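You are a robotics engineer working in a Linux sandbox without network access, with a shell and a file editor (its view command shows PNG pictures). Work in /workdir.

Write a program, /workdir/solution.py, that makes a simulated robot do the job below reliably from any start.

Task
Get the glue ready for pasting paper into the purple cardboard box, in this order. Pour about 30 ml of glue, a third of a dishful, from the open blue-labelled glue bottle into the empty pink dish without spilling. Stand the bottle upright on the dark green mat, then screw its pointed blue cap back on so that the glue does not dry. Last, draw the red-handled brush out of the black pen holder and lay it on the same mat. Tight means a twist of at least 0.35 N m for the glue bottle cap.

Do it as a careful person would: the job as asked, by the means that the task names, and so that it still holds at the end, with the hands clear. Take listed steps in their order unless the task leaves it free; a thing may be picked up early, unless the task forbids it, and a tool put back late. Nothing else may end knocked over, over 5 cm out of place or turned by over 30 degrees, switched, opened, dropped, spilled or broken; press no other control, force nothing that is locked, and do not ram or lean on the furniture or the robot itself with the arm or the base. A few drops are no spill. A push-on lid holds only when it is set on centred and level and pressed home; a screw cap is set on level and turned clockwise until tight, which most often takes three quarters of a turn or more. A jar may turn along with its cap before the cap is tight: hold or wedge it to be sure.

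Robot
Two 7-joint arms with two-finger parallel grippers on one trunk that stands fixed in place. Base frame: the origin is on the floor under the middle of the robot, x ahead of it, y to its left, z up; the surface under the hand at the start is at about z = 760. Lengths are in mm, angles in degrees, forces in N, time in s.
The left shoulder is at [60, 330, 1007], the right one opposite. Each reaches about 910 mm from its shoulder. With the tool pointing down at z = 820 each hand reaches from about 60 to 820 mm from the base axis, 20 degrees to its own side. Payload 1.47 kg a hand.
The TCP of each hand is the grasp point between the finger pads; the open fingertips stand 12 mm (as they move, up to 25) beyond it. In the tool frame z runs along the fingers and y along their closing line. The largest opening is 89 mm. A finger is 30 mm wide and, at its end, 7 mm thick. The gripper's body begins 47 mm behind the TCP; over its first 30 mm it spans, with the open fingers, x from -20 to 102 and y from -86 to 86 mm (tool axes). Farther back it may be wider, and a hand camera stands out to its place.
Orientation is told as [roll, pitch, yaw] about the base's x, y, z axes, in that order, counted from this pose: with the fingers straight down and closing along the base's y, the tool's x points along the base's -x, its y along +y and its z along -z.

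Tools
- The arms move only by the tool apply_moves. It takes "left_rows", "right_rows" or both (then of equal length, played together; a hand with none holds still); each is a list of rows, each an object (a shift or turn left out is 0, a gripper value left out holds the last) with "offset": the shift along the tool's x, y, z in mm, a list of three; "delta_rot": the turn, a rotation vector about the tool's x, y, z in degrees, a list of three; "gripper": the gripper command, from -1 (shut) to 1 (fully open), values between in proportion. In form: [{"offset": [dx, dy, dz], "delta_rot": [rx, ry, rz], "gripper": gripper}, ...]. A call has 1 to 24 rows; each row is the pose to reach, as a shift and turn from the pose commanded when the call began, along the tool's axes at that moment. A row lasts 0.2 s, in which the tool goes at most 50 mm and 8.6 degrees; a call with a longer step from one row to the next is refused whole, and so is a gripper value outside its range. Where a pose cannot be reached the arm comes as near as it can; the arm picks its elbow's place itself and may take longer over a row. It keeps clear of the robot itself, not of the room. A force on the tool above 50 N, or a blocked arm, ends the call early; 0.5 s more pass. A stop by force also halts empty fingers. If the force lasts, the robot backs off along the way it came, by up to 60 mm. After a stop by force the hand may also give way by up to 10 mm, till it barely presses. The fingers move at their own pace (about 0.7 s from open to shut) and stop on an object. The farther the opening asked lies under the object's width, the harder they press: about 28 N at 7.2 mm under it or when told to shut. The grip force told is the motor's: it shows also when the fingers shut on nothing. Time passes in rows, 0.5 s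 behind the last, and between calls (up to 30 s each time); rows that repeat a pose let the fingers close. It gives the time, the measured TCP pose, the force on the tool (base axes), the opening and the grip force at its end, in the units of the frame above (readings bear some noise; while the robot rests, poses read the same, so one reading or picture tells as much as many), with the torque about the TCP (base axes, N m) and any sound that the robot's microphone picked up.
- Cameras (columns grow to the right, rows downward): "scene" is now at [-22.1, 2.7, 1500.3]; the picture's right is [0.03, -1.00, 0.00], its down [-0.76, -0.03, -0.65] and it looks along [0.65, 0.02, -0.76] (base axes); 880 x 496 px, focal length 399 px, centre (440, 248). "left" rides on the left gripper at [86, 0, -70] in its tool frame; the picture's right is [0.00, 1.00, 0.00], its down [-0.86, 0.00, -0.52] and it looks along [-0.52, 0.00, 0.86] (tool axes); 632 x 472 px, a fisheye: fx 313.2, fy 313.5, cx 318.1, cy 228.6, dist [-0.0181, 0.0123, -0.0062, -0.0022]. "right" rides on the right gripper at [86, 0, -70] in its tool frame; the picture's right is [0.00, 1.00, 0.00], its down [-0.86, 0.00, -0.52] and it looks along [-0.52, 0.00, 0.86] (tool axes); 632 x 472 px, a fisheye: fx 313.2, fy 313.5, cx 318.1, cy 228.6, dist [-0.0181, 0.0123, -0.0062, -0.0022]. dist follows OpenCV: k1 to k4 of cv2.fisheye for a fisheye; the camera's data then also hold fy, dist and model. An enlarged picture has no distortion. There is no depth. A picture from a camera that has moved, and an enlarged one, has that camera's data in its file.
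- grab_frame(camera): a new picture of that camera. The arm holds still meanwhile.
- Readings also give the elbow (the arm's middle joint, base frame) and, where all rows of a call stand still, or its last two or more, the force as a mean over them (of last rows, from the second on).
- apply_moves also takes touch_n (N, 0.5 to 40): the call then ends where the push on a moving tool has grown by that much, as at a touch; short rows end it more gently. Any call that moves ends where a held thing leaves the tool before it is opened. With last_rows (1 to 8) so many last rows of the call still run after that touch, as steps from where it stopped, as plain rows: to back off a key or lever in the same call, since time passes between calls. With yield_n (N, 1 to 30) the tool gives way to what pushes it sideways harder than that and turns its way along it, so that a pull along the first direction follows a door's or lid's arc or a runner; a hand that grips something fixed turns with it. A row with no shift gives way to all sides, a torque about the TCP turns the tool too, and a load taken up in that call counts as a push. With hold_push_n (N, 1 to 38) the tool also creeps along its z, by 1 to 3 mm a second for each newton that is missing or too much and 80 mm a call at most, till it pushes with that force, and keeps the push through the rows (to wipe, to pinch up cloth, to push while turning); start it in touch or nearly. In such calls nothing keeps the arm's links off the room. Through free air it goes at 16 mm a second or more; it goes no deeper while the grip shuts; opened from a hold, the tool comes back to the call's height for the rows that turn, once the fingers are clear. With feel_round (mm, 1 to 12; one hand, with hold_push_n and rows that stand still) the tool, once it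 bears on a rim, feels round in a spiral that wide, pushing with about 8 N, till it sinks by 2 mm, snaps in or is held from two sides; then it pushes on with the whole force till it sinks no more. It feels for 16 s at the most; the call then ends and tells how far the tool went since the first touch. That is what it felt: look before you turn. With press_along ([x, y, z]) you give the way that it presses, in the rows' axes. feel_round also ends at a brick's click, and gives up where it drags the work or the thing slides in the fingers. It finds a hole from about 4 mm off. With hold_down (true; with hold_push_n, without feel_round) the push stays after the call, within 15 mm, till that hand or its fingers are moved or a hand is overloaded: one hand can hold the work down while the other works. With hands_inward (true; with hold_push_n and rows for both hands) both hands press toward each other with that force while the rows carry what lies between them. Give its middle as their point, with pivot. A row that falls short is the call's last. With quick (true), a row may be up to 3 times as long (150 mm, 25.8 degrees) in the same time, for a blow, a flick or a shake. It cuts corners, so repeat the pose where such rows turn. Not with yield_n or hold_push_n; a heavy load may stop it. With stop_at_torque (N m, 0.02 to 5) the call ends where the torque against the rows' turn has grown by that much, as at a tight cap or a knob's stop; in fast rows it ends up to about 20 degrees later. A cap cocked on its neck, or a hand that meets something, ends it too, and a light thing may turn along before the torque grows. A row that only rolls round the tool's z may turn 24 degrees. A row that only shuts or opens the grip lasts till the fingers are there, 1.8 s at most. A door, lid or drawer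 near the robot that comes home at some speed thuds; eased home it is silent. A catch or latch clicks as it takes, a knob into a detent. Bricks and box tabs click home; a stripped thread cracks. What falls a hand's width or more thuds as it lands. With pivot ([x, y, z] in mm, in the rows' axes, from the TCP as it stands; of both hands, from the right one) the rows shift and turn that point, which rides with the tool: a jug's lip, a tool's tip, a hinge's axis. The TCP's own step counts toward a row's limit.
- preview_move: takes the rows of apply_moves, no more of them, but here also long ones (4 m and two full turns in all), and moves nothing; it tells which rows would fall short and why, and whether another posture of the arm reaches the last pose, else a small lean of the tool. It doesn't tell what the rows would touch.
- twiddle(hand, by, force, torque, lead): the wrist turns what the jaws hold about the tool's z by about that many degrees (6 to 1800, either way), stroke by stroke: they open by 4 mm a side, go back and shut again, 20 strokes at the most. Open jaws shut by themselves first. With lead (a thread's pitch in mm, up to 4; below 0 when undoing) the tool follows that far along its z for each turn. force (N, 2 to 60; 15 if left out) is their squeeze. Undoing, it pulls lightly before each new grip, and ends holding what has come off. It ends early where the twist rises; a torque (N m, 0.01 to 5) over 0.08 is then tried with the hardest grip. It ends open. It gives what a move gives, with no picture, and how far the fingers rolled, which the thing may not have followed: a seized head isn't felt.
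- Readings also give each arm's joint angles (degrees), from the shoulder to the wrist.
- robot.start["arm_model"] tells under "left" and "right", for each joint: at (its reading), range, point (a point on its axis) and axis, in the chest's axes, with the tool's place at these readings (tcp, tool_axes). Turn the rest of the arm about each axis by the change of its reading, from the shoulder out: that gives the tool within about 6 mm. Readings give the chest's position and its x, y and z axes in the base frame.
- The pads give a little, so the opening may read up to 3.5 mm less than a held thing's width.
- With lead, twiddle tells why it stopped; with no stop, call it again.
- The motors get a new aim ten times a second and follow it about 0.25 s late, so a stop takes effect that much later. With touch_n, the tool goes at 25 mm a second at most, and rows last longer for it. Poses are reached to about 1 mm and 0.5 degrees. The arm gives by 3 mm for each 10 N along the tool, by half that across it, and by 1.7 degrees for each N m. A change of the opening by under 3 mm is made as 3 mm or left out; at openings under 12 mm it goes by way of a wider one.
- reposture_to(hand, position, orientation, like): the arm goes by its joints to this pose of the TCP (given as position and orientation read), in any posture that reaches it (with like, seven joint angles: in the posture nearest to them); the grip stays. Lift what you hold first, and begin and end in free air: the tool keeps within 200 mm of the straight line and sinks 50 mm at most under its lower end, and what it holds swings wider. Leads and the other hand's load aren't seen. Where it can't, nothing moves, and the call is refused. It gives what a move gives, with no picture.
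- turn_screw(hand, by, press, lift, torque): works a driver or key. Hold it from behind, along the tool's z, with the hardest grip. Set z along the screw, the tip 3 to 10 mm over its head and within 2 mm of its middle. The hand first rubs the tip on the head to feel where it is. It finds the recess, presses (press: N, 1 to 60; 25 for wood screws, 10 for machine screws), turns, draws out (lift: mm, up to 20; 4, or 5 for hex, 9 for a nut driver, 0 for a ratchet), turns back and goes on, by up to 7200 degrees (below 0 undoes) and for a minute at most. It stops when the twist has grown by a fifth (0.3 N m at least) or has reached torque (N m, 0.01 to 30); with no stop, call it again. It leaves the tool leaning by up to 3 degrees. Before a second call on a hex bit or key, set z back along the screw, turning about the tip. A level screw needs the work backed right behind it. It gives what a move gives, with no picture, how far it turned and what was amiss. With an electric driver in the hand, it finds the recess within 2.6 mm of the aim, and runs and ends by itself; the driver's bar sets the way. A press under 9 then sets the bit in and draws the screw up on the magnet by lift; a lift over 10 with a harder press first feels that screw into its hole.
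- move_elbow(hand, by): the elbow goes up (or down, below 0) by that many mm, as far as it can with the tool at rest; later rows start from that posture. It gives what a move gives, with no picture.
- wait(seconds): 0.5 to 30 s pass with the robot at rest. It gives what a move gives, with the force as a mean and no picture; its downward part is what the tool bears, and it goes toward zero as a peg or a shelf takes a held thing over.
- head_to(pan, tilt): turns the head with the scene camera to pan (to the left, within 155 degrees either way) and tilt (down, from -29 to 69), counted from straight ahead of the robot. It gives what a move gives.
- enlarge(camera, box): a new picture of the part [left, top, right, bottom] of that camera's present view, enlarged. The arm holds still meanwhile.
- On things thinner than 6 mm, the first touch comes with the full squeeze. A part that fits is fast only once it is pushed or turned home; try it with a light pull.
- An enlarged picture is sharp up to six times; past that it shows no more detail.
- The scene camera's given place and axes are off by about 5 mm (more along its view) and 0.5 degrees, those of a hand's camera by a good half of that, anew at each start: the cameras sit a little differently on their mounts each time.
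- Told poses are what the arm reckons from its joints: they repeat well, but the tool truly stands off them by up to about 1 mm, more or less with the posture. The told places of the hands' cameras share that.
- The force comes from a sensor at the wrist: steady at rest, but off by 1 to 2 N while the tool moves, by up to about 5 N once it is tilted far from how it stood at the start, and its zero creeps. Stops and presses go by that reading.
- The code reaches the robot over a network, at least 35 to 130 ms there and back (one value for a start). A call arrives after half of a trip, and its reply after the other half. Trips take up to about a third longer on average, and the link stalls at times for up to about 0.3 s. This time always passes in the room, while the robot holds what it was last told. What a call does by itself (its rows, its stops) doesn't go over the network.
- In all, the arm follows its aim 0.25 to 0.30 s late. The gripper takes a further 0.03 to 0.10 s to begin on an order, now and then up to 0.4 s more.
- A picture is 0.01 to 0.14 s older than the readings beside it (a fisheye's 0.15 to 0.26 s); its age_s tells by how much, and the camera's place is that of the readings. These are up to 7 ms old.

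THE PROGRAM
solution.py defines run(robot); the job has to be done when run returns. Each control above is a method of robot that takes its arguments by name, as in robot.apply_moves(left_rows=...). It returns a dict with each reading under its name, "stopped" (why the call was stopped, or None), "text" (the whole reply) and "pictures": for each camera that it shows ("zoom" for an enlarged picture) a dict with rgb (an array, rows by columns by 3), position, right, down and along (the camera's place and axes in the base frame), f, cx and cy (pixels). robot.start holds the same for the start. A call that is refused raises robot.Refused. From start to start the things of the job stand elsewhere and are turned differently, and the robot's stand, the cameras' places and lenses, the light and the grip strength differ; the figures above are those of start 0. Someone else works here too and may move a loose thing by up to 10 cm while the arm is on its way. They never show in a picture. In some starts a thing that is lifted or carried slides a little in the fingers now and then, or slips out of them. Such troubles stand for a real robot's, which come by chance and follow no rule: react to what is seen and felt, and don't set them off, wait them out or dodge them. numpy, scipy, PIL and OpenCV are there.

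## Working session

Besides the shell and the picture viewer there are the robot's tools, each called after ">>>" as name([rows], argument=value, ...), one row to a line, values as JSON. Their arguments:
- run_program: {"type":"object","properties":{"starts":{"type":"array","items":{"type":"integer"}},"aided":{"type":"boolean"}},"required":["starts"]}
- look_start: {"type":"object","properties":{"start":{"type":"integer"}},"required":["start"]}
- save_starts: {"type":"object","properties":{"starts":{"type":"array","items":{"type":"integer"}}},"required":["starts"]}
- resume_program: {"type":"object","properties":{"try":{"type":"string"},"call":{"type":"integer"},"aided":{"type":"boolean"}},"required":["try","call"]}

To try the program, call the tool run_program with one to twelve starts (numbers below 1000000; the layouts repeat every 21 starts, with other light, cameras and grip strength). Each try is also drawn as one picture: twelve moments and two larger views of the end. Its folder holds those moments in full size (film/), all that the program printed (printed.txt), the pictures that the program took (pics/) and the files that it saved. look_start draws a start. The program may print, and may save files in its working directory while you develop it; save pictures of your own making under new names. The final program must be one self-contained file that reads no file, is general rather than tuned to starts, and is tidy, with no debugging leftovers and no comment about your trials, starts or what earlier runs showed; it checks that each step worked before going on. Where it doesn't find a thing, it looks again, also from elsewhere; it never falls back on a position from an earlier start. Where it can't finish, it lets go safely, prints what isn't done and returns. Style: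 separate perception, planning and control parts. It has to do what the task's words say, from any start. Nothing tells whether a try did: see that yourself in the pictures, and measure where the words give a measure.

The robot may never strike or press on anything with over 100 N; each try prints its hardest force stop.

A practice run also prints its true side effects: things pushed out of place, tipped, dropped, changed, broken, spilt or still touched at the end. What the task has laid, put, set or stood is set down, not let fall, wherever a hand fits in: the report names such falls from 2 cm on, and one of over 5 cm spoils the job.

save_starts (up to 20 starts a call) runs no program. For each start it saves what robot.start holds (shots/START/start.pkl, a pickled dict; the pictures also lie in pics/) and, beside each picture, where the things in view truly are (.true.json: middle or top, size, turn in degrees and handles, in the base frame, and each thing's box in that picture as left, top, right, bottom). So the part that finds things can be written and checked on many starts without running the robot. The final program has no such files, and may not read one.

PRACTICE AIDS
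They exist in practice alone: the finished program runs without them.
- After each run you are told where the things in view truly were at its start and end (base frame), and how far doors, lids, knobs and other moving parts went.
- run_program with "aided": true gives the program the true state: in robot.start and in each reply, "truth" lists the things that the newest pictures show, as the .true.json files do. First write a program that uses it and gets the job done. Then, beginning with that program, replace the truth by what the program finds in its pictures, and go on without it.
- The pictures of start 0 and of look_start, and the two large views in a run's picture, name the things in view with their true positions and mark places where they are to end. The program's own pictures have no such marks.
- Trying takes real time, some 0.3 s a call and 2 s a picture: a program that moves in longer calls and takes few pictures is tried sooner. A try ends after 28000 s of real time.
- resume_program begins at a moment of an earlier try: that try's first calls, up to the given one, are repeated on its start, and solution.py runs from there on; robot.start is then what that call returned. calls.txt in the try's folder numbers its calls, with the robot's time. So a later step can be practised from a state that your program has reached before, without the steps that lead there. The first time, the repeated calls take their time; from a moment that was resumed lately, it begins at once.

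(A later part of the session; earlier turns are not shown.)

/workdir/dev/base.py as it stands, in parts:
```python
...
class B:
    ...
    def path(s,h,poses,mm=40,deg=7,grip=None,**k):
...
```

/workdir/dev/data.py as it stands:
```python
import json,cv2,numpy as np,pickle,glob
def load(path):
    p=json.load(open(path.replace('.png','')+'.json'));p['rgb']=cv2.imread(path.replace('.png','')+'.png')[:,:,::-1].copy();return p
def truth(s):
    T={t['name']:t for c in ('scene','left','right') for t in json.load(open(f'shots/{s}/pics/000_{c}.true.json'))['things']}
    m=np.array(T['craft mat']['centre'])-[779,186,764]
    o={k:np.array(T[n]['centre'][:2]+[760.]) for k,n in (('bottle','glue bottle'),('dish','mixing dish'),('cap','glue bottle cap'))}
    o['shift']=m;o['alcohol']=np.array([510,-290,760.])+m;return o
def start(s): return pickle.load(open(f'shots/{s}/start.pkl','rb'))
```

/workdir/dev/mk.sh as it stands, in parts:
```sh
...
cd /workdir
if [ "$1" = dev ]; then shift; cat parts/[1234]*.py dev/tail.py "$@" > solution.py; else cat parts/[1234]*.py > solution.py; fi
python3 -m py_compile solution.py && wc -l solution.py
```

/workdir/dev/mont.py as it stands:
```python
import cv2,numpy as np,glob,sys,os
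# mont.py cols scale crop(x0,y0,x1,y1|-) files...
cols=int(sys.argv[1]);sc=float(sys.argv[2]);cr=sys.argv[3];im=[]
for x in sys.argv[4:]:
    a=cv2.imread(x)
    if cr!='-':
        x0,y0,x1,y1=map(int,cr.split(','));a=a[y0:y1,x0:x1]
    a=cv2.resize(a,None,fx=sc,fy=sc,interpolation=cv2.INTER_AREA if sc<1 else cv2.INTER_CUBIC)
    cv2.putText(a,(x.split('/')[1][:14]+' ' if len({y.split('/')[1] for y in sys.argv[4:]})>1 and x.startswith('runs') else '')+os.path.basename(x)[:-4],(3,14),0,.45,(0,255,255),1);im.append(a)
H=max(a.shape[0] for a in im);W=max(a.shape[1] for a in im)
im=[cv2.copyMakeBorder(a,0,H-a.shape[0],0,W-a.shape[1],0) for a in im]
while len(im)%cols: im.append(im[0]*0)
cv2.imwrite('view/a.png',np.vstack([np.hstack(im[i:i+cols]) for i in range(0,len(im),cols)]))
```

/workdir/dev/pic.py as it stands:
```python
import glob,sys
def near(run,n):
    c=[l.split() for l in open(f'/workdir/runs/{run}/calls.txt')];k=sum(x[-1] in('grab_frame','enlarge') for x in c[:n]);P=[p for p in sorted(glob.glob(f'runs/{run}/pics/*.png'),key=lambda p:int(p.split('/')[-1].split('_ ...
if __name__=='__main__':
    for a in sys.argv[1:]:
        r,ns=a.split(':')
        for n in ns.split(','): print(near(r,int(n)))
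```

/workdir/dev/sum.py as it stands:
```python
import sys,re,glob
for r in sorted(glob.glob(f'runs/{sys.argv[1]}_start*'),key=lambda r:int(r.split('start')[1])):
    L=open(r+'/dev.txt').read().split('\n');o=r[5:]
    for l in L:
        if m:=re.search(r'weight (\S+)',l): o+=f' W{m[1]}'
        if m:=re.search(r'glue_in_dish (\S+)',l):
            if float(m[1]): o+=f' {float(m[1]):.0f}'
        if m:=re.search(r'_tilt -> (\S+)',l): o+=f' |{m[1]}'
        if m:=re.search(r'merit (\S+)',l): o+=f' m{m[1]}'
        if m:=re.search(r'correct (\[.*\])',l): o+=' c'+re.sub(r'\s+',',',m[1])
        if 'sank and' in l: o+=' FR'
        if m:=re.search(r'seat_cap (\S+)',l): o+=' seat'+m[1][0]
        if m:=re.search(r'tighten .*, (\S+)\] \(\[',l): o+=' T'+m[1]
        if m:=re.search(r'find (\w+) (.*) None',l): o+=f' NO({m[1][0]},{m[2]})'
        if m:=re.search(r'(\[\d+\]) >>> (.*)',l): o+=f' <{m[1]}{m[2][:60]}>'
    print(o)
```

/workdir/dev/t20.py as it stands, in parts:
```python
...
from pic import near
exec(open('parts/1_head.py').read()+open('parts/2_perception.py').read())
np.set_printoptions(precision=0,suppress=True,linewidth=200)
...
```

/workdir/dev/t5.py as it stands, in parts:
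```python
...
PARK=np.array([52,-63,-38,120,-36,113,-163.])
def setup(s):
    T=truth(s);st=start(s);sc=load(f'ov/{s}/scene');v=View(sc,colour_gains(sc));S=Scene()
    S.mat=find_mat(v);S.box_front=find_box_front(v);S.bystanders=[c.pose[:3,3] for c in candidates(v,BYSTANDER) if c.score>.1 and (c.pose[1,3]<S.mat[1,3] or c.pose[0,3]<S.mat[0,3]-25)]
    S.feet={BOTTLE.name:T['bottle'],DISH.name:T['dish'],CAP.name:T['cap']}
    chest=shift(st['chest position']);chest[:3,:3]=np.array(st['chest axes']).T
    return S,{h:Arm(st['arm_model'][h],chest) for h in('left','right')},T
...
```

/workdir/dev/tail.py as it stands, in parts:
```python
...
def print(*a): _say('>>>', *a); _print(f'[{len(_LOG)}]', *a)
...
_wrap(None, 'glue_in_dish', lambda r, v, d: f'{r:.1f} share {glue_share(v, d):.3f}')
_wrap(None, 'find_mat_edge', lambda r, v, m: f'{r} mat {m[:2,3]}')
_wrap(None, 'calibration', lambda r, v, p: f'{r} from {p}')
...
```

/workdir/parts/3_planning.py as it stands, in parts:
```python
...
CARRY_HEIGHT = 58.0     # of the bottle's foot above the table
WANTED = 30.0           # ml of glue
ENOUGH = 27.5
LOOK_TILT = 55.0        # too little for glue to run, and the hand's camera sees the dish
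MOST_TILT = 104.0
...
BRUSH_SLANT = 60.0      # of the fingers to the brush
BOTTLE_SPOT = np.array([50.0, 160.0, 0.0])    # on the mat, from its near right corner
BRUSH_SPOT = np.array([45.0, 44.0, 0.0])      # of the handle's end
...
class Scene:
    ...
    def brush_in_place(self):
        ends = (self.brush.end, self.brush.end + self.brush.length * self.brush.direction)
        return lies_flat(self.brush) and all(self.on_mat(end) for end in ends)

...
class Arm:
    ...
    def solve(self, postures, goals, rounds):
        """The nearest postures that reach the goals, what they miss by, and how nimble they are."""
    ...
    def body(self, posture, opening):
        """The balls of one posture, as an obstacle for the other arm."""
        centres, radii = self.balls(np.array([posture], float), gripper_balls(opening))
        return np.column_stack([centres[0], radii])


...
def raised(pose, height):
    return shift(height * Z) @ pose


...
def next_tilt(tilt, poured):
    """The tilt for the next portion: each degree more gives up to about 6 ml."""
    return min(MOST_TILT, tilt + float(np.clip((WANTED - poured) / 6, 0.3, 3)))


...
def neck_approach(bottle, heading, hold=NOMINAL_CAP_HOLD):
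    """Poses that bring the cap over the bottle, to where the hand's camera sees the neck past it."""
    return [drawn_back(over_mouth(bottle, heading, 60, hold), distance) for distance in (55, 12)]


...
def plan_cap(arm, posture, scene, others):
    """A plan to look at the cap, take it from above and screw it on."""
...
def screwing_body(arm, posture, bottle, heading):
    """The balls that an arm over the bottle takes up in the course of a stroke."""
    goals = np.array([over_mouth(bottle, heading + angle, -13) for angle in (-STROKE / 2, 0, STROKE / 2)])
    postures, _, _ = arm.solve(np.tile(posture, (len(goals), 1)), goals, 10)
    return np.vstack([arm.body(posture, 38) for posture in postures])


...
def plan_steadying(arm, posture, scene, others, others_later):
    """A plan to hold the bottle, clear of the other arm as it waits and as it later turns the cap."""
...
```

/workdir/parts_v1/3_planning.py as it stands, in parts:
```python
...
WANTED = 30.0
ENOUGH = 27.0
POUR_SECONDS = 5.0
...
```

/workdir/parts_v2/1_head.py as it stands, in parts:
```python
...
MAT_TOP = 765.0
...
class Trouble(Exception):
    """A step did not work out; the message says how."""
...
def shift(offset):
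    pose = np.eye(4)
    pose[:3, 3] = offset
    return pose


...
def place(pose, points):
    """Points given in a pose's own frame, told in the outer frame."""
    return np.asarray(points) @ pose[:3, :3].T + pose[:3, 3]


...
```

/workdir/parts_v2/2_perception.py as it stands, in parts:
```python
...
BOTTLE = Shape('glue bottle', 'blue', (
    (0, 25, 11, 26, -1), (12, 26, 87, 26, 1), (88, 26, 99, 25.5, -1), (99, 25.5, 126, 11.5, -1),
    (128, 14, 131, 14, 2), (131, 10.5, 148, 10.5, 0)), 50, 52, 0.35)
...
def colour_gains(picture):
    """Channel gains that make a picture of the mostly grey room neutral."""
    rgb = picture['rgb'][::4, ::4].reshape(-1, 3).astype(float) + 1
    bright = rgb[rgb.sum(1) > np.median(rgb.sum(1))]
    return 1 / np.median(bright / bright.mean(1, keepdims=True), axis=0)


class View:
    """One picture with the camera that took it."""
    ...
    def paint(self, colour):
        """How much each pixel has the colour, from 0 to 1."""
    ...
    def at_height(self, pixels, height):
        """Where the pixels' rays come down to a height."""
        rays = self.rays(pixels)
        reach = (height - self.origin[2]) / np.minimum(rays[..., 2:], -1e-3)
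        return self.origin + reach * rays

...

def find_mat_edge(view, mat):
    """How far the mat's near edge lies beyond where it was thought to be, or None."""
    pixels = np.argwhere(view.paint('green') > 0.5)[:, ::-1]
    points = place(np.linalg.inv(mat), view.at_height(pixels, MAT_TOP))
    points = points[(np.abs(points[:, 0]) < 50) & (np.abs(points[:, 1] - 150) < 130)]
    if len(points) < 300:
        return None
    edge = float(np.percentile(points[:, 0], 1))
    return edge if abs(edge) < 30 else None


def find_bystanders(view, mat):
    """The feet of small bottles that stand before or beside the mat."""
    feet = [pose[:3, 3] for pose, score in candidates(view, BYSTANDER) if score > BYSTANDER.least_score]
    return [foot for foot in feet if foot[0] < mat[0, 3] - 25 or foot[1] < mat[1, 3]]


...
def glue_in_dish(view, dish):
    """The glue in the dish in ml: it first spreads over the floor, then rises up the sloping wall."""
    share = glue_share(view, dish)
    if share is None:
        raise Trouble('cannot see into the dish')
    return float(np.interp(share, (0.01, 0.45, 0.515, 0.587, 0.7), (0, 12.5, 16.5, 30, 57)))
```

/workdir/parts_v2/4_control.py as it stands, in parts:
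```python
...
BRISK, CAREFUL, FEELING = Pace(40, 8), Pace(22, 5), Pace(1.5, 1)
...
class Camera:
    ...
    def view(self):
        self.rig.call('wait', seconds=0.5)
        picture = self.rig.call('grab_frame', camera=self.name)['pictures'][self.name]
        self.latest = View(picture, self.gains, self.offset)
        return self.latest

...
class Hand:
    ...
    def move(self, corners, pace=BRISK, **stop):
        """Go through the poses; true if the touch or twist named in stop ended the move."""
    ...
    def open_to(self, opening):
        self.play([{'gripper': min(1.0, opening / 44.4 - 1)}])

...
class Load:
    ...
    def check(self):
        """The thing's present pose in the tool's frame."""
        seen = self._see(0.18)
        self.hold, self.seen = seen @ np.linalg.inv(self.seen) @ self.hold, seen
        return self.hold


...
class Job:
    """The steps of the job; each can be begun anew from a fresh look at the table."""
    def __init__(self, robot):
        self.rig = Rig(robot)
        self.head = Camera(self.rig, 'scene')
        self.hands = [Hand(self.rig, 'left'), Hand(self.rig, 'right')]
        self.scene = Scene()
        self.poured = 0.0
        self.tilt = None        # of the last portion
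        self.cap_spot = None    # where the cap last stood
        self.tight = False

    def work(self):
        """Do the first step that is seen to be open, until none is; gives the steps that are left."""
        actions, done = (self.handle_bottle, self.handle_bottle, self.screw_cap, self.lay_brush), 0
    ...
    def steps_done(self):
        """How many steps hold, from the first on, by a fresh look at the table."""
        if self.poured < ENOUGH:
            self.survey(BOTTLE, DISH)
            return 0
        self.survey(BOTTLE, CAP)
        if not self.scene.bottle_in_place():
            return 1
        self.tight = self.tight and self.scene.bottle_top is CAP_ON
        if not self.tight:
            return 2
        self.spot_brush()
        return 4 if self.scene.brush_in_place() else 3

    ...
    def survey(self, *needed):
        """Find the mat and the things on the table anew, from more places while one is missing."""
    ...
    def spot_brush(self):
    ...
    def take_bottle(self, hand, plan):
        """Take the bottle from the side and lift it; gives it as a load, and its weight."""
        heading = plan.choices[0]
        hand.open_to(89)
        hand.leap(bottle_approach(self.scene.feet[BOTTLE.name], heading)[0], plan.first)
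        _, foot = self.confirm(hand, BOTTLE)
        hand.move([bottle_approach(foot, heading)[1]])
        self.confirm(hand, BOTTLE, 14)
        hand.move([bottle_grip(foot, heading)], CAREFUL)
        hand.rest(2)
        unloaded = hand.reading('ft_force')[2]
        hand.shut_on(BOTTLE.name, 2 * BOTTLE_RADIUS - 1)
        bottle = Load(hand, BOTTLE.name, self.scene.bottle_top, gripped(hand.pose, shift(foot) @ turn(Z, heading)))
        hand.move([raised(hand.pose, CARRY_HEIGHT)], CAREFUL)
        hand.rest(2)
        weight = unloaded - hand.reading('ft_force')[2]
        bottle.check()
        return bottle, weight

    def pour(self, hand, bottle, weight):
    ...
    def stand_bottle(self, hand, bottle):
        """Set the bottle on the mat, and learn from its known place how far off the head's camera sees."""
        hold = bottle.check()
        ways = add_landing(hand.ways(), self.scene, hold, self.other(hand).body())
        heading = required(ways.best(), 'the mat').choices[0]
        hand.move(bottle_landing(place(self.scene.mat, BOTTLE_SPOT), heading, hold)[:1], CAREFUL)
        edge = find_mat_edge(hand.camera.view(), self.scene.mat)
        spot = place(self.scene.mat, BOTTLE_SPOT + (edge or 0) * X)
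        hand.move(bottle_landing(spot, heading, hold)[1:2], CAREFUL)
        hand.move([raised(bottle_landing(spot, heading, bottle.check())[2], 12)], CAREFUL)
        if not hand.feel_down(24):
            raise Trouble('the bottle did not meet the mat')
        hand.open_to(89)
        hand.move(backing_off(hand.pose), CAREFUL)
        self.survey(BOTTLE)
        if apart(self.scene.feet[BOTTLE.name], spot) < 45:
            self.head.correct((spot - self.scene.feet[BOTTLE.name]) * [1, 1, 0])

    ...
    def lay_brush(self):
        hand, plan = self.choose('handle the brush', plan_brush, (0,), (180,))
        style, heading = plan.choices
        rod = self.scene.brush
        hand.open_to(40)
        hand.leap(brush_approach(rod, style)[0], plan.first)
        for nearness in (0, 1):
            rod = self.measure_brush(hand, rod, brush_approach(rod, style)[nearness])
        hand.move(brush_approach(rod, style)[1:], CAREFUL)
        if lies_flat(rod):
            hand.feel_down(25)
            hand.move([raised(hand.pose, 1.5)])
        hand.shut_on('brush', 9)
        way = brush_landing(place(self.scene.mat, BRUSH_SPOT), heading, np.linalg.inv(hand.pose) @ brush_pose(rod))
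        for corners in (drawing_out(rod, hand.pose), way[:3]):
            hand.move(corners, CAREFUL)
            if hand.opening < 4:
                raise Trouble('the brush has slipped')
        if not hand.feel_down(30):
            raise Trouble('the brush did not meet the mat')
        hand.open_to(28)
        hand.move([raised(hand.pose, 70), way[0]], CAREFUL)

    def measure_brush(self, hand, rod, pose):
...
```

```bash
cd /workdir; cat > dev/flow.py <<'EOF'
import re,glob,sys,numpy as np
ml=lambda s:float(np.interp(s,(.01,.23,.47,.515,.553,.585,.61,.7),(0,5,13,20,29,37,45,70)))
S=[]
for r in sorted(sum([glob.glob(f'runs/{k}_start*') for k in sys.argv[1:]],[])):
    L=open(r+'/dev.txt').read();T=[float(x) for x in re.findall(r'_tilt -> (\S+)',L)];sh=[float(x) for x in re.findall(r'share (\S+)',L)]
    m=re.search(r'^(\[[\d., ]+\]) (\[[\d., ]+\]) later',open(r+'/printed.txt').read(),re.M)
    if m: T=eval(m[1]);sh=[0]+eval(m[2])
    if len(sh)>len(T): S.append((r[5:],T,[ml(s) for s in sh[:len(T)+1]]))
A=[];b=[]
for r,T,V in S:
    print(r,' '.join(f'{t}:{v:.0f}' for t,v in zip(T,V[1:])))
    for i,t in enumerate(T): A.append([t-85,V[i],1]);b.append(V[i+1]-V[i])
A=np.array(A);b=np.array(b);x=np.linalg.lstsq(A,b,rcond=None)[0];print(x,np.std(b-A@x))
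EOF
python3 dev/flow.py 017 018 020 022; sed -n 5,22p runs/022_start63/dev.txt | cut -c1-200
```

```text
017_start3 84.0:6 87.0:19 90.0:39
017_start5 84.5:11 87.5:25 89.9:35
017_start7 84.5:3 87.5:24 90.0:34 90.7:46
018_start54 82.6:1 85.6:1 88.6:19 91.6:44
018_start55 84.5:5 87.5:21 90.5:43
018_start56 84.0:4 87.0:15 90.0:39
018_start57 84.5:5 87.5:21 90.5:46
018_start58 84.5:10 87.5:28 89.3:34 90.0:41
018_start59 83.3:5 86.3:13 89.3:37
018_start60 82.6:2 85.6:14 88.6:32 89.5:37
018_start61 83.3:2 86.3:12 89.3:36
018_start62 84.5:11 87.5:27 89.4:34
018_start63 84.5:6 87.5:27 89.4:36
018_start64 84.5:10 87.5:23 90.3:45
018_start65 84.5:9 87.5:19 90.5:43
020_start55 84.5:13 87.2:29 88.3:34 88.8:38
020_start56 82.6:6 85.6:21 87.7:40
020_start57 84.5:5 87.5:21 89.6:41
020_start59 84.5:4 87.5:18 89.9:41
020_start61 84.5:5 87.5:22 89.5:40
020_start62 81.2:1 84.2:7 87.2:31 88.0:35
020_start63 82.6:5 85.6:24 87.3:28 88.6:36
020_start64 84.0:8 87.0:24 88.7:31 89.6:37
022_start55 84.5:18 86.5:16
022_start56 84.5:5 87.5:18
022_start57 84.5:7 87.5:21
022_start58 84.5:4
022_start59 84.5:5 86.5:17 87:21
022_start60 84.5:5 85.5:15
022_start61 84.5:5 87:20
022_start62 84.5:6 86.5:24
022_start63 83.5:6
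022_start64 84.5:7 86:6 86.5:25
022_start65 84.5:6 87:19 87.3:29
[ 4.02786987 -0.61010301 10.16656087] 4.137951516198004
[8] choose handle the bottle: left merit 0.41 (-105, (-60, -1), -60) [  15.   25.  -24.   96.   66.   99. -129.] (27s)
[13] find left glue bottle [531.5  41.  760. ]  true ([530.0, 39.0, 834.0], 0) 
[16] find left glue bottle [531.8  40.9 760. ]  true ([530.0, 39.0, 834.0], 0) 
[19] shut_on glue bottle 51.1 [532.6  43.  833.6] F [-0.8  1.5 -1.1]  
[21] fit_held neck ring [-67.   -2.1  33.3] lean 65.3 score 0.73 
[25] fit_held neck ring [-125.8   -0.7   27.9] lean 78.5 score 0.57 
[25] >>> Trouble: the glue bottle has slipped
[27] feel_down True [533.4  43.3 893.7] F [-0.4  1.4  1.5] 
[34] find scene glue bottle [535.9  36.4 760. ]  true ([534.0, 38.0, 834.0], 0) 
[35] find scene dish [303.5 163.8 760. ]  true ([304.0, 167.0, 777.0], 0) 
[36] find scene cap [ 382.1 -132.5  760. ]  true ([380.0, -130.0, 781.0], 0) 
[36] steps_done 0 t=52.0 
[36] choose handle the bottle: left merit 0.41 (-105, (-60, -1), -60) [  14.   26.  -24.   95.   66.   99. -128.] 
[41] find left glue bottle [535.3  39.7 760. ]  true ([534.0, 38.0, 834.0], 0) 
[44] find left glue bottle [535.7  39.5 760. ]  true ([534.0, 38.0, 834.0], 0) 
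[47] shut_on glue bottle 50.0 [536.5  42.  833.3] F [-0.8  1.7 -0.9]  
[49] fit_held neck ring [-66.7  -2.1  33.4] lean 65.4 score 0.71 
[53] fit_held neck ring [-67.2  -1.8  33.6] lean 65.4 score 0.72 
```

```bash
cd /workdir && python3 - <<'EOF'
p='parts/3_planning.py'
s=open(p).read()
s=s.replace('''    """The tilt for the next portion: each degree more gives up to about 6 ml."""
    return min(MOST_TILT, tilt + float(np.clip((WANTED - poured) / 6, 0.3, 3)))''','''    """The tilt for the next portion; the steps shrink as the dish fills, since thick glue lags."""
    return min(MOST_TILT, tilt + float(np.clip((WANTED - poured) / 12, 0.3, 2.5)))''')
s=s.replace("ENOUGH = 27.5","ENOUGH = 27.0")
open(p,'w').write(s)
p='parts/2_perception.py'
s=open(p).read()
s=s.replace("(0.01, 0.45, 0.515, 0.587, 0.7), (0, 12.5, 16.5, 30, 57)","(0.01, 0.23, 0.47, 0.515, 0.553, 0.585, 0.7), (0, 5, 13, 20, 29, 37, 70)")
open(p,'w').write(s)
EOF
cat dev/t5.py dev/t21.py dev/t23.py; for s in 54 55 56 57 58 59 60 61 62 63 64 65; do grep find_neck runs/018_start$s/dev.txt | head -1; grep find_mat_edge runs/018_start$s/dev.txt; done | paste - - | cut -c1-200
```

```text
import sys,time;sys.path.insert(0,'dev')
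from data import *
exec(''.join(open(f).read() for f in sorted(glob.glob('parts/[123]*.py'))))
np.set_printoptions(precision=0,suppress=True,linewidth=200)
PARK=np.array([52,-63,-38,120,-36,113,-163.])
def setup(s):
    T=truth(s);st=start(s);sc=load(f'ov/{s}/scene');v=View(sc,colour_gains(sc));S=Scene()
    S.mat=find_mat(v);S.box_front=find_box_front(v);S.bystanders=[c.pose[:3,3] for c in candidates(v,BYSTANDER) if c.score>.1 and (c.pose[1,3]<S.mat[1,3] or c.pose[0,3]<S.mat[0,3]-25)]
    S.feet={BOTTLE.name:T['bottle'],DISH.name:T['dish'],CAP.name:T['cap']}
    chest=shift(st['chest position']);chest[:3,:3]=np.array(st['chest axes']).T
    return S,{h:Arm(st['arm_model'][h],chest) for h in('left','right')},T
if __name__=='__main__':
  for s in map(int,sys.argv[1:]):
    S,A,T=setup(s);print(s,S.mat[:2,3]-T['shift'][:2],round(azimuth(S.mat[:,0]),1),(S.box_front-T['shift'][:2]).ravel(),len(S.bystanders),min(round(apart(b,T['alcohol'])) for b in S.bystanders),'bottle',T['bottle'][:2],'dish',T['dish'][:2])
    for h,o in(('left','right'),('right','left')):
        t=time.time();oth=A[o].body(PARK,89)
        w=ways_to_bottle(A[h],PARK,S,oth);n1=len(w.choices);add_pour(w,S,NOMINAL_HOLD,oth);n2=len(w.choices);add_landing(w,S,NOMINAL_HOLD,oth);p=w.best()
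        print('   ',h,n1,n2,len(w.choices),p and '%.2f %.2f %s %s'%(p.merit,w.room[np.argmax(w.merits())],p.first,p.choices),'%.1fs'%(time.time()-t))
import sys;sys.path.insert(0,'dev')
from t5 import *
def sh(p): return 'NONE' if p is None else '%.2f %s'%(p.merit,p.choices)
mode=sys.argv[1]
rng=np.random.default_rng(1)
for s in map(int,sys.argv[2:]):
    S,A,T=setup(s);S.mat[:2,3]=T['shift'][:2]+[626,-35];S.feet[BOTTLE.name]=b=place(S.mat,BOTTLE_SPOT)
    O={'left':A['right'].body(PARK,89),'right':A['left'].body(PARK,89)}
    if mode=='main':
        p=plan_cap(A['left'],PARK,S,O['left']);o=f'{s} {T["shift"][:2]} cap {sh(p)}'
        if p:
            h=p.choices[-1];L=A['left'];q=L.solve(np.array([p.last]),neck_approach(b,h)[1][None],10)[0][0]
            o+=' steady '+sh(plan_steadying(A['right'],PARK,S,L.body(q,28),screwing_body(L,q,b,h)))
        S.bottle_top=CAP_ON;o+=' tight '+sh(plan_tightening(A['left'],PARK,S,O['left']))
        d=np.array([0,.5,-.866]);S.brush=Rod(np.array([816,-207,851])+T['shift']-99*d,d,120)
        for roll in (0,180): o+=' brush '+sh(plan_brush(A['right'],PARK,S,roll,O['right']))
        print(o,flush=True)
    if mode=='fallen':
        for k in range(8):
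            while 1:
                p=T['cap']+(b-T['cap'])*rng.uniform(0,1)+np.append(rng.normal(0,60,2),0)
                if apart(p,b)>50 and apart(p,T['dish'])>60: break
            p=S.grounded(p);h=rng.uniform(-180,180);S.note(CAP,fallen_cap(p,h,115))
            print(s,p-T['shift'],round(h),'db %.0f dd %.0f'%(apart(p,b),apart(p,T['dish'])),*[n[0]+' '+sh(plan_standing_cap(A[n],PARK,S,T['cap'],O[n])) for n in A],flush=True)
    if mode=='lying':
        S.bottle_top=CAP_ON
        for k in range(6):
            p=place(S.mat,(rng.uniform(-120,60),rng.uniform(-60,60),3));h=rng.uniform(-70,90);d=turn(Z,h)[:3,0];S.brush=Rod(p,d,120)
            print(s,place(np.linalg.inv(S.mat),p),round(h),*[n[0]+' '+sh(plan_brush(A[n],PARK,S,r,O[n])) for n in A for r in (0,180)],flush=True)
import sys;sys.path.insert(0,'dev')
from t5 import *
def trace(arm,q,corners,balls,obst):
    pose=arm.forward(q[None])[0][0];out=[]
    for c in corners:
        g=[];n=[];m=[]
        for p in subdivide(pose,[c],30,10):
            Q,miss,nim=arm.solve(q[None],p[None],4);q=Q[0];C,R=arm.balls(Q,balls)
            gaps=[(clearance(C[:,i:i+1],R[i:i+1],[b],[])[0],i-7,j) for i in range(len(R)) for j,b in enumerate(obst.blocks)]
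            g.append(min(gaps));n.append(nim[0]);m.append(np.minimum(q-arm.low,arm.high-q).min())
        pose=c;print('   ',c[:3,3],'gap %.0f ball %d block %d'%min(g),'nimble %.2f limit %.0f'%(min(n),min(m)))
if __name__=='__main__':
  for s in map(int,sys.argv[1:]):
    S,A,T=setup(s);S.mat[:2,3]=T['shift'][:2]+[626,-35];S.feet[BOTTLE.name]=b=place(S.mat,BOTTLE_SPOT);O=A['right'].body(PARK,89)
    p=plan_cap(A['left'],PARK,S,O);print(s,p.merit,p.choices,p.first)
    g=cap_grip(T['cap'],p.choices[0])
    trace(A['left'],p.first,[raised(g,12),*carrying(g,b),neck_look(b,p.choices[1])],gripper_balls(60),Obstacles(S.blocks([CAP.name]),O))
[132] find_neck [718.7  16.  765. ] true ([718.0, 18.0, 839.0], 0) 	[84] find_mat_edge 7.385322187544711 mat [ 660.  -141.2] 
[124] find_neck [717.8  86.9 765. ] true ([717.0, 86.0, 839.0], 0) 	[75] find_mat_edge -1.41475635604354 mat [667.4 -76.5] 
[122] find_neck [668.   78.9 765. ] true ([667.0, 80.0, 839.0], 0) 	[73] find_mat_edge 0.698882736297378 mat [617.3 -81.1] 
[122] find_neck [663.2  91.7 765. ] true ([663.0, 91.0, 839.0], 0) 	[73] find_mat_edge -2.371424882074972 mat [615.7 -67.1] 
[132] find_neck [716.6 119.6 765. ] true ([717.0, 120.0, 839.0], 0) 	[83] find_mat_edge -4.696115617136477 mat [672.9 -38.1] 
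[122] find_neck [666.  117.5 765. ] true ([667.0, 117.0, 839.0], 0) 	[73] find_mat_edge -6.711892533718598 mat [620.8 -41.9] 
[147] find_neck [669.9  45.5 765. ] true ([669.0, 46.0, 839.0], 0) 	[99] find_mat_edge 3.9266818489025286 mat [ 614.1 -115.2] 
[122] find_neck [668.7  74.3 765. ] true ([669.0, 74.0, 839.0], 0) 	[73] find_mat_edge 1.9225544370905823 mat [620.6 -88.9] 
[120] find_neck [667.7  86.7 765. ] true ([668.0, 85.0, 839.0], 0) 	[72] find_mat_edge -3.5665800808987798 mat [623.7 -71.6] 
[122] find_neck [668.6 125.  765. ] true ([668.0, 125.0, 839.0], 0) 	[73] find_mat_edge -1.64517714652535 mat [619.5 -32.8] 
[123] find_neck [671.1 129.5 765. ] true ([670.0, 128.0, 839.0], 0) 	[74] find_mat_edge 13.33743271313297 mat [607.4 -29.5] 
[122] find_neck [670.5  24.3 765. ] true ([671.0, 24.0, 839.0], 0) 	[73] find_mat_edge -4.108812005567224 mat [ 625.6 -137.6] 
```

```bash
cd /workdir && python3 - <<'EOF'
import json
for t in json.load(open('shots/0/pics/000_scene.true.json'))['things']:
    if t['name'] in('craft mat','cardboard box','glue brush','pen holder','foam strip','mixing dish'): print(t)
EOF
cat > dev/t25.py <<'EOF'
import sys;sys.path.insert(0,'dev')
from t5 import *
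import t5
def sh(p): return 'NONE' if p is None else '%.2f %s'%(p.merit,p.choices)
s=int(sys.argv[1])
S,A,T=setup(s);S.mat[:2,3]=T['shift'][:2]+[618,-35]
O={'left':A['right'].body(PARK,89),'right':A['left'].body(PARK,89)}
for spot in eval(sys.argv[2]):
    S.feet[BOTTLE.name]=b=place(S.mat,(*spot,0))
    p=plan_cap(A['left'],PARK,S,O['left']);o=f'{s} {b} cap {sh(p)}'
    if p:
        h=p.choices[-1];L=A['left'];q=L.solve(np.array([p.last]),neck_approach(b,h)[1][None],10)[0][0]
        o+=' steady '+sh(plan_steadying(A['right'],PARK,S,L.body(q,28),screwing_body(L,q,b,h)))
    print(o,flush=True)
EOF
python3 dev/t25.py 12 "[(50,160),(50,145),(50,175),(50,190),(42,160),(42,175),(42,190),(58,160)]"
```

```text
{'name': 'mixing dish', 'centre': [304.0, 167.0, 777.0], 'size': [80.0, 78.0, 35.0], 'yaw': -107.0, 'tilt': 0, 'foot_top_z': [760.0, 795.0], 'box': [341, 338, 383, 381]}
{'name': 'craft mat', 'centre': [779.0, 186.0, 764.0], 'size': [447.0, 306.0, 3.0], 'yaw': -90.0, 'tilt': 0, 'foot_top_z': [762.0, 765.0], 'box': [295, 163, 467, 243]}
{'name': 'glue brush', 'centre': [816.0, -207.0, 851.0], 'size': [22.0, 12.0, 198.0], 'yaw': 0.0, 'tilt': 30, 'foot_top_z': [762.0, 939.0]}
{'name': 'foam strip', 'centre': [614.0, 237.0, 761.0], 'size': [270.0, 26.0, 2.0], 'yaw': 84.0, 'tilt': 0, 'foot_top_z': [760.0, 762.0], 'box': [302, 237, 411, 255]}
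12 [718.  25. 765.] cap 0.09 (-30, -15) steady 0.51 (-10,)
12 [718.  10. 765.] cap -0.02 (-30, -16) steady 0.49 (-10,)
12 [718.  40. 765.] cap 0.18 (-30, -14) steady 0.52 (-10,)
12 [718.  55. 765.] cap 0.25 (-30, -13) steady 0.54 (-10,)
12 [710.  25. 765.] cap 0.19 (-30, -15) steady 0.51 (-10,)
12 [710.  40. 765.] cap 0.27 (-30, -14) steady 0.52 (-10,)
12 [710.  55. 765.] cap 0.33 (-30, -13) steady 0.54 (-10,)
12 [726.  25. 765.] cap -0.03 (-30, -15) steady 0.51 (-10,)
```

```bash
cd /workdir && (python3 dev/t25.py 12 "[(48,205),(48,220)]" & python3 dev/t25.py 0 "[(48,160),(48,175),(48,190),(48,205),(48,220)]"; wait); python3 dev/t25.py 16 "[(48,160),(48,175),(48,190),(48,205)]"; python3 dev/mont.py 2 1 - runs/018_start54/film/$(ls runs/018_start54/film | tail -1) runs/018_start54/film/$(ls runs/018_start54/film | tail -2 | head -1); ls runs/018_start54/film
```

```text
12 [716.  70. 765.] cap -0.05 (-30, -12) steady 0.55 (-10,)
0 [666. 125. 765.] cap 0.58 (-15, 1) steady 0.56 (0,)
12 [716.  85. 765.] cap NONE
0 [666. 140. 765.] cap 0.58 (-30, -7) steady 0.54 (-10,)
0 [666. 155. 765.] cap 0.05 (-15, -6) steady 0.49 (0,)
0 [666. 170. 765.] cap NONE
0 [666. 185. 765.] cap NONE
16 [716. 125. 765.] cap 0.49 (-30, -7) steady 0.54 (-10,)
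16 [716. 140. 765.] cap 0.52 (-15, -6) steady 0.52 (-10,)
16 [716. 155. 765.] cap 0.20 (-15, -5) steady 0.50 (0,)
16 [716. 170. 765.] cap NONE
00_0s.png
01_26s.png
02_52s.png
03_75s.png
04_98s.png
05_126s.png
06_149s.png
07_171s.png
08_215s.png
09_271s.png
10_317s.png
11_350s.png
```

View /workdir/view/a.png

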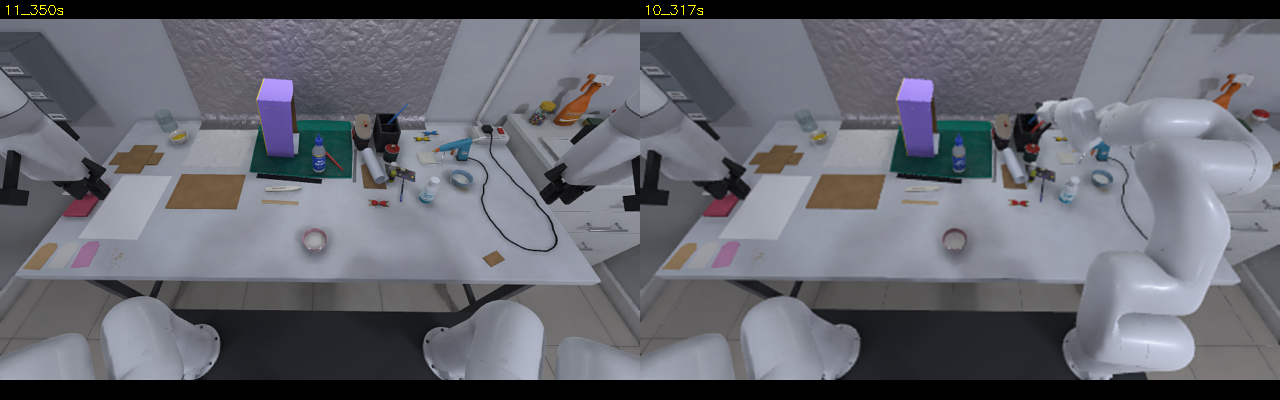

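```bash
cd /workdir && f(){ n=$(grep find_mat_edge runs/$1/dev.txt | head -1 | sed 's/\[\([0-9]*\)\].*/\1/'); python3 dev/pic.py $1:$n; }; python3 dev/mont.py 3 0.8 - $(for s in 54 55 57 60 61 64; do f 018_start$s; done); grep -h "required the mat" runs/01[78]*/dev.txt | cut -c1-60
```

```text
[70] required the mat: merit 0.79 (-60,) [  44.   17.  -27. 
[71] required the mat: merit 0.80 (45,) [ 65.  32. -30. 106.
[82] required the mat: merit 0.81 (45,) [ 39.  20.   1. 118.
[81] required the mat: merit 0.78 (-60,) [  28.   26.   -8. 
[71] required the mat: merit 0.81 (-60,) [  37.   10.    4. 
[70] required the mat: merit 0.75 (-60,) [ 100.  -78.  -94. 
[70] required the mat: merit 0.77 (-60,) [ 104.  -81.  -94. 
[80] required the mat: merit 0.83 (45,) [ 62.  18.  -0. 122.
[70] required the mat: merit 0.79 (-45,) [  14.   14.  -18. 
[96] required the mat: merit 0.78 (-60,) [  -6.   13.   -7. 
[70] required the mat: merit 0.75 (-45,) [  17.  -10.  -22. 
[69] required the mat: merit 0.70 (45,) [ 84.  33. -14. 101.
[70] required the mat: merit 0.81 (-60,) [  12.   -6.  -21. 
[71] required the mat: merit 0.83 (60,) [ 75.  37.  -6.  93.
[70] required the mat: merit 0.80 (-60,) [  28.   -4.  -20. 
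```

View /workdir/view/a.png

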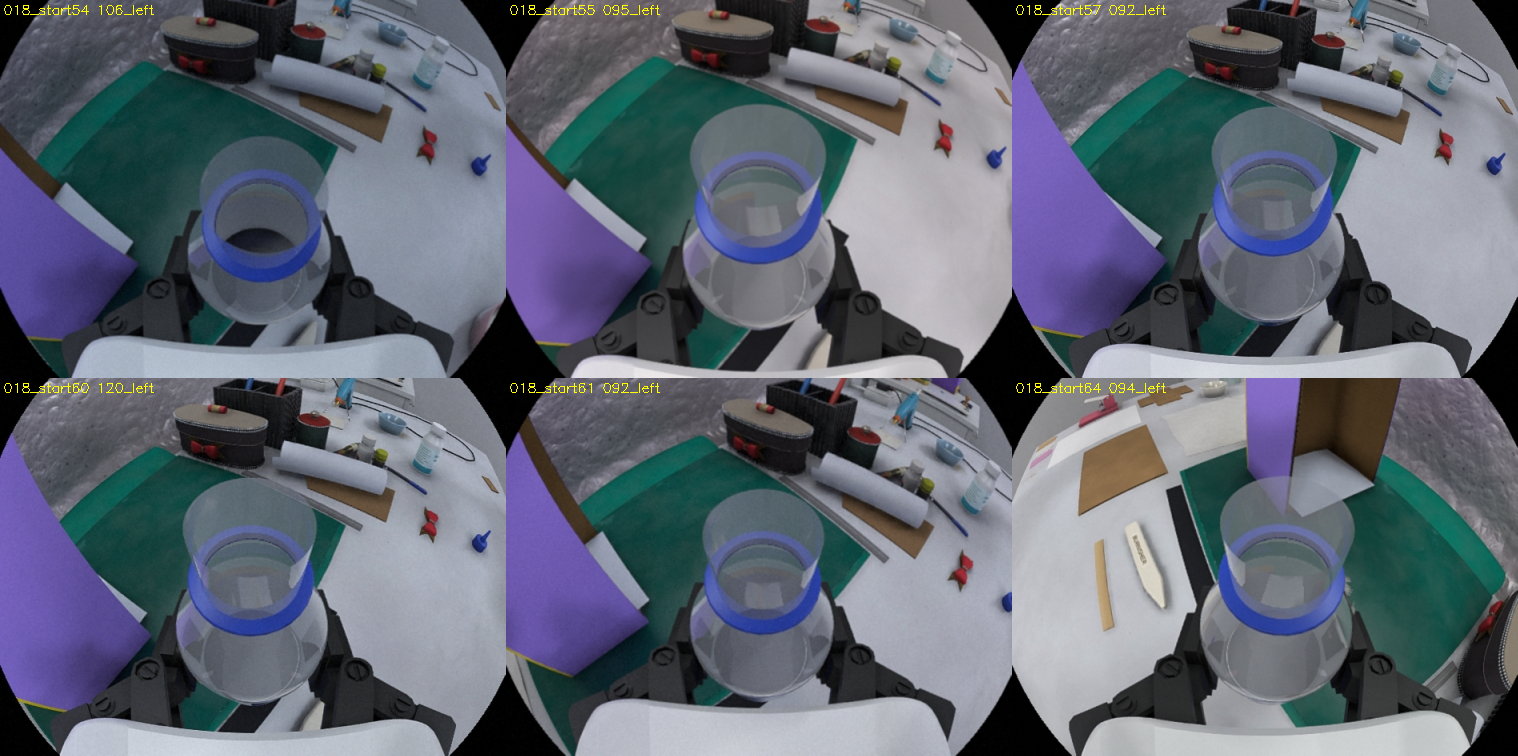

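```bash
cd /workdir && python3 - <<'EOF'
p='parts/2_perception.py'
s=open(p).read()
a=s.index('def find_mat_edge'); b=s.index('def find_bystanders')
s=s[:a]+'''def find_mat_corner(view, mat):
    """The mat's corner in the frame of its supposed pose; an edge that does not show counts as in place."""
    pixels = np.argwhere(view.paint('green') > 0.5)[:, ::-1]
    points = place(np.linalg.inv(mat), view.at_height(pixels, MAT_TOP))
    corner = np.zeros(3)
    for across, along in ((0, 1), (1, 0)):
        strip = points[(np.abs(points[:, across]) < 50) & (np.abs(points[:, along] - 150) < 130), across]
        if len(strip) > 300 and abs(np.percentile(strip, 1)) < 30:
            corner[across] = np.percentile(strip, 1)
    return corner


'''+s[b:]
open(p,'w').write(s)
p='parts/4_control.py'
s=open(p).read()
s=s.replace('''        edge = find_mat_edge(hand.camera.view(), self.scene.mat)
        spot = place(self.scene.mat, BOTTLE_SPOT + (edge or 0) * X)
''','''        spot = place(self.scene.mat, find_mat_corner(hand.camera.view(), self.scene.mat) + BOTTLE_SPOT)
''')
open(p,'w').write(s)
p='dev/tail.py'
s=open(p).read()
s=s.replace("'find_mat_edge'","'find_mat_corner'")
open(p,'w').write(s)
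EOF
cat > dev/t26.py <<'EOF'
import sys,re;sys.path.insert(0,'dev')
from t5 import *
import pic
np.set_printoptions(precision=1)
for d in sorted(glob.glob('runs/01[78]_*')):
    L=open(d+'/dev.txt').read();m=re.search(r'\[(\d+)\] find_mat_edge \S+ mat \[(.*?)\]',L);s=int(d.split('start')[1])
    mat=shift([*map(float,m[2].split()),MAT_TOP]);g=colour_gains(load(d+'/pics/000_left.png')) if glob.glob(d+'/pics/000_left.png') else colour_gains(load(pic.near(d[5:],int(m[1]))))
    c=find_mat_corner(View(load(pic.near(d[5:],int(m[1]))),g),mat);sh=truth(s%21)['shift']
    print(d[5:],mat[:2,3]-sh[:2],c,(place(mat,c)-sh)[:2],re.search(r'the mat: merit \S+ (\S+)',L)[1])
EOF
python3 dev/t26.py
```

```text
017_start3 [623.8 -32. ] [-10.2  -1.7   0. ] [613.6 -33.7] (-60,)
017_start5 [623.7 -27.4] [-7.9 -6.9  0. ] [615.8 -34.3] (45,)
017_start7 [598.  -31.4] [21.8 -2.8  0. ] [619.8 -34.2] (45,)
018_start54 [610.  -41.2] [7.4 4.1 0. ] [617.4 -37.1] (-60,)
018_start55 [617.4 -26.5] [-1.4 -3.1  0. ] [616.  -29.6] (-60,)
018_start56 [617.3 -32.1] [ 0.7 -5.7  0. ] [618.  -37.8] (-60,)
018_start57 [615.7 -17.1] [ -2.3 -17.2   0. ] [613.4 -34.3] (-60,)
018_start58 [622.9 -38.1] [-4.7  6.   0. ] [618.2 -32.1] (45,)
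018_start59 [620.8 -41.9] [-6.6  9.   0. ] [614.2 -32.9] (-45,)
018_start60 [614.1 -16.2] [  4.  -20.8   0. ] [618.1 -37. ] (-60,)
018_start61 [620.6 -38.9] [1.9 1.5 0. ] [622.5 -37.4] (-45,)
018_start62 [623.7 -21.6] [-3.6 -5.8  0. ] [620.1 -27.4] (45,)
018_start63 [619.5 -32.8] [-1.6  1.1  0. ] [617.9 -31.7] (-60,)
018_start64 [607.4 -29.5] [13.4 -4.8  0. ] [620.8 -34.3] (60,)
018_start65 [625.6 -38.6] [-4.2  3.5  0. ] [621.4 -35.1] (-60,)
```

```bash
cd /workdir && python3 - <<'EOF'
p='parts/3_planning.py'
s=open(p).read()
s=s.replace("BOTTLE_SPOT = np.array([50.0, 160.0, 0.0])","BOTTLE_SPOT = np.array([49.0, 170.0, 0.0])")
open(p,'w').write(s)
p='parts/4_control.py'
s=open(p).read()
s=s.replace('''        bottle.check()
        return bottle, weight
''','''        if (hand.pose @ bottle.check())[2, 3] < foot[2] + CARRY_HEIGHT - 15:
            raise Trouble('the bottle has slid down in the fingers')
        return bottle, weight
''')
s=s.replace('''        self.tight = False

    def work''','''        self.tight = False
        self.brush_laid = False

    def work''')
s=s.replace("return 4 if self.scene.brush_in_place() else 3","return 4 if self.brush_laid and self.scene.brush_in_place() else 3")
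s=s.replace('''        hand.open_to(28)
        hand.move([raised(hand.pose, 70), way[0]], CAREFUL)
''','''        self.brush_laid = hand.opening > 4
        hand.open_to(28)
        hand.move([raised(hand.pose, 70), way[0]], CAREFUL)
''')
open(p,'w').write(s)
EOF
cat > dev/brushonly.py <<'EOF'

_N = [0]
def _sd(self):
    self.survey(); self.spot_brush()
    if self.brush_laid: _N[0] += 1; self.brush_laid = False
    return 4 if _N[0] >= 2 else 3
Job.steps_done = _sd
ROUNDS = 6
EOF
dev/mk.sh dev dev/brushonly.py; sed -i "s/find (\\\\w+) (.\*) None'/find (\\\\w+) ([a-z ]*) None'/" dev/sum.py; grep None dev/sum.py
```

```text
1761 solution.py
        if m:=re.search(r'find (\w+) ([a-z ]*) None',l): o+=f' NO({m[1][0]},{m[2]})'
```

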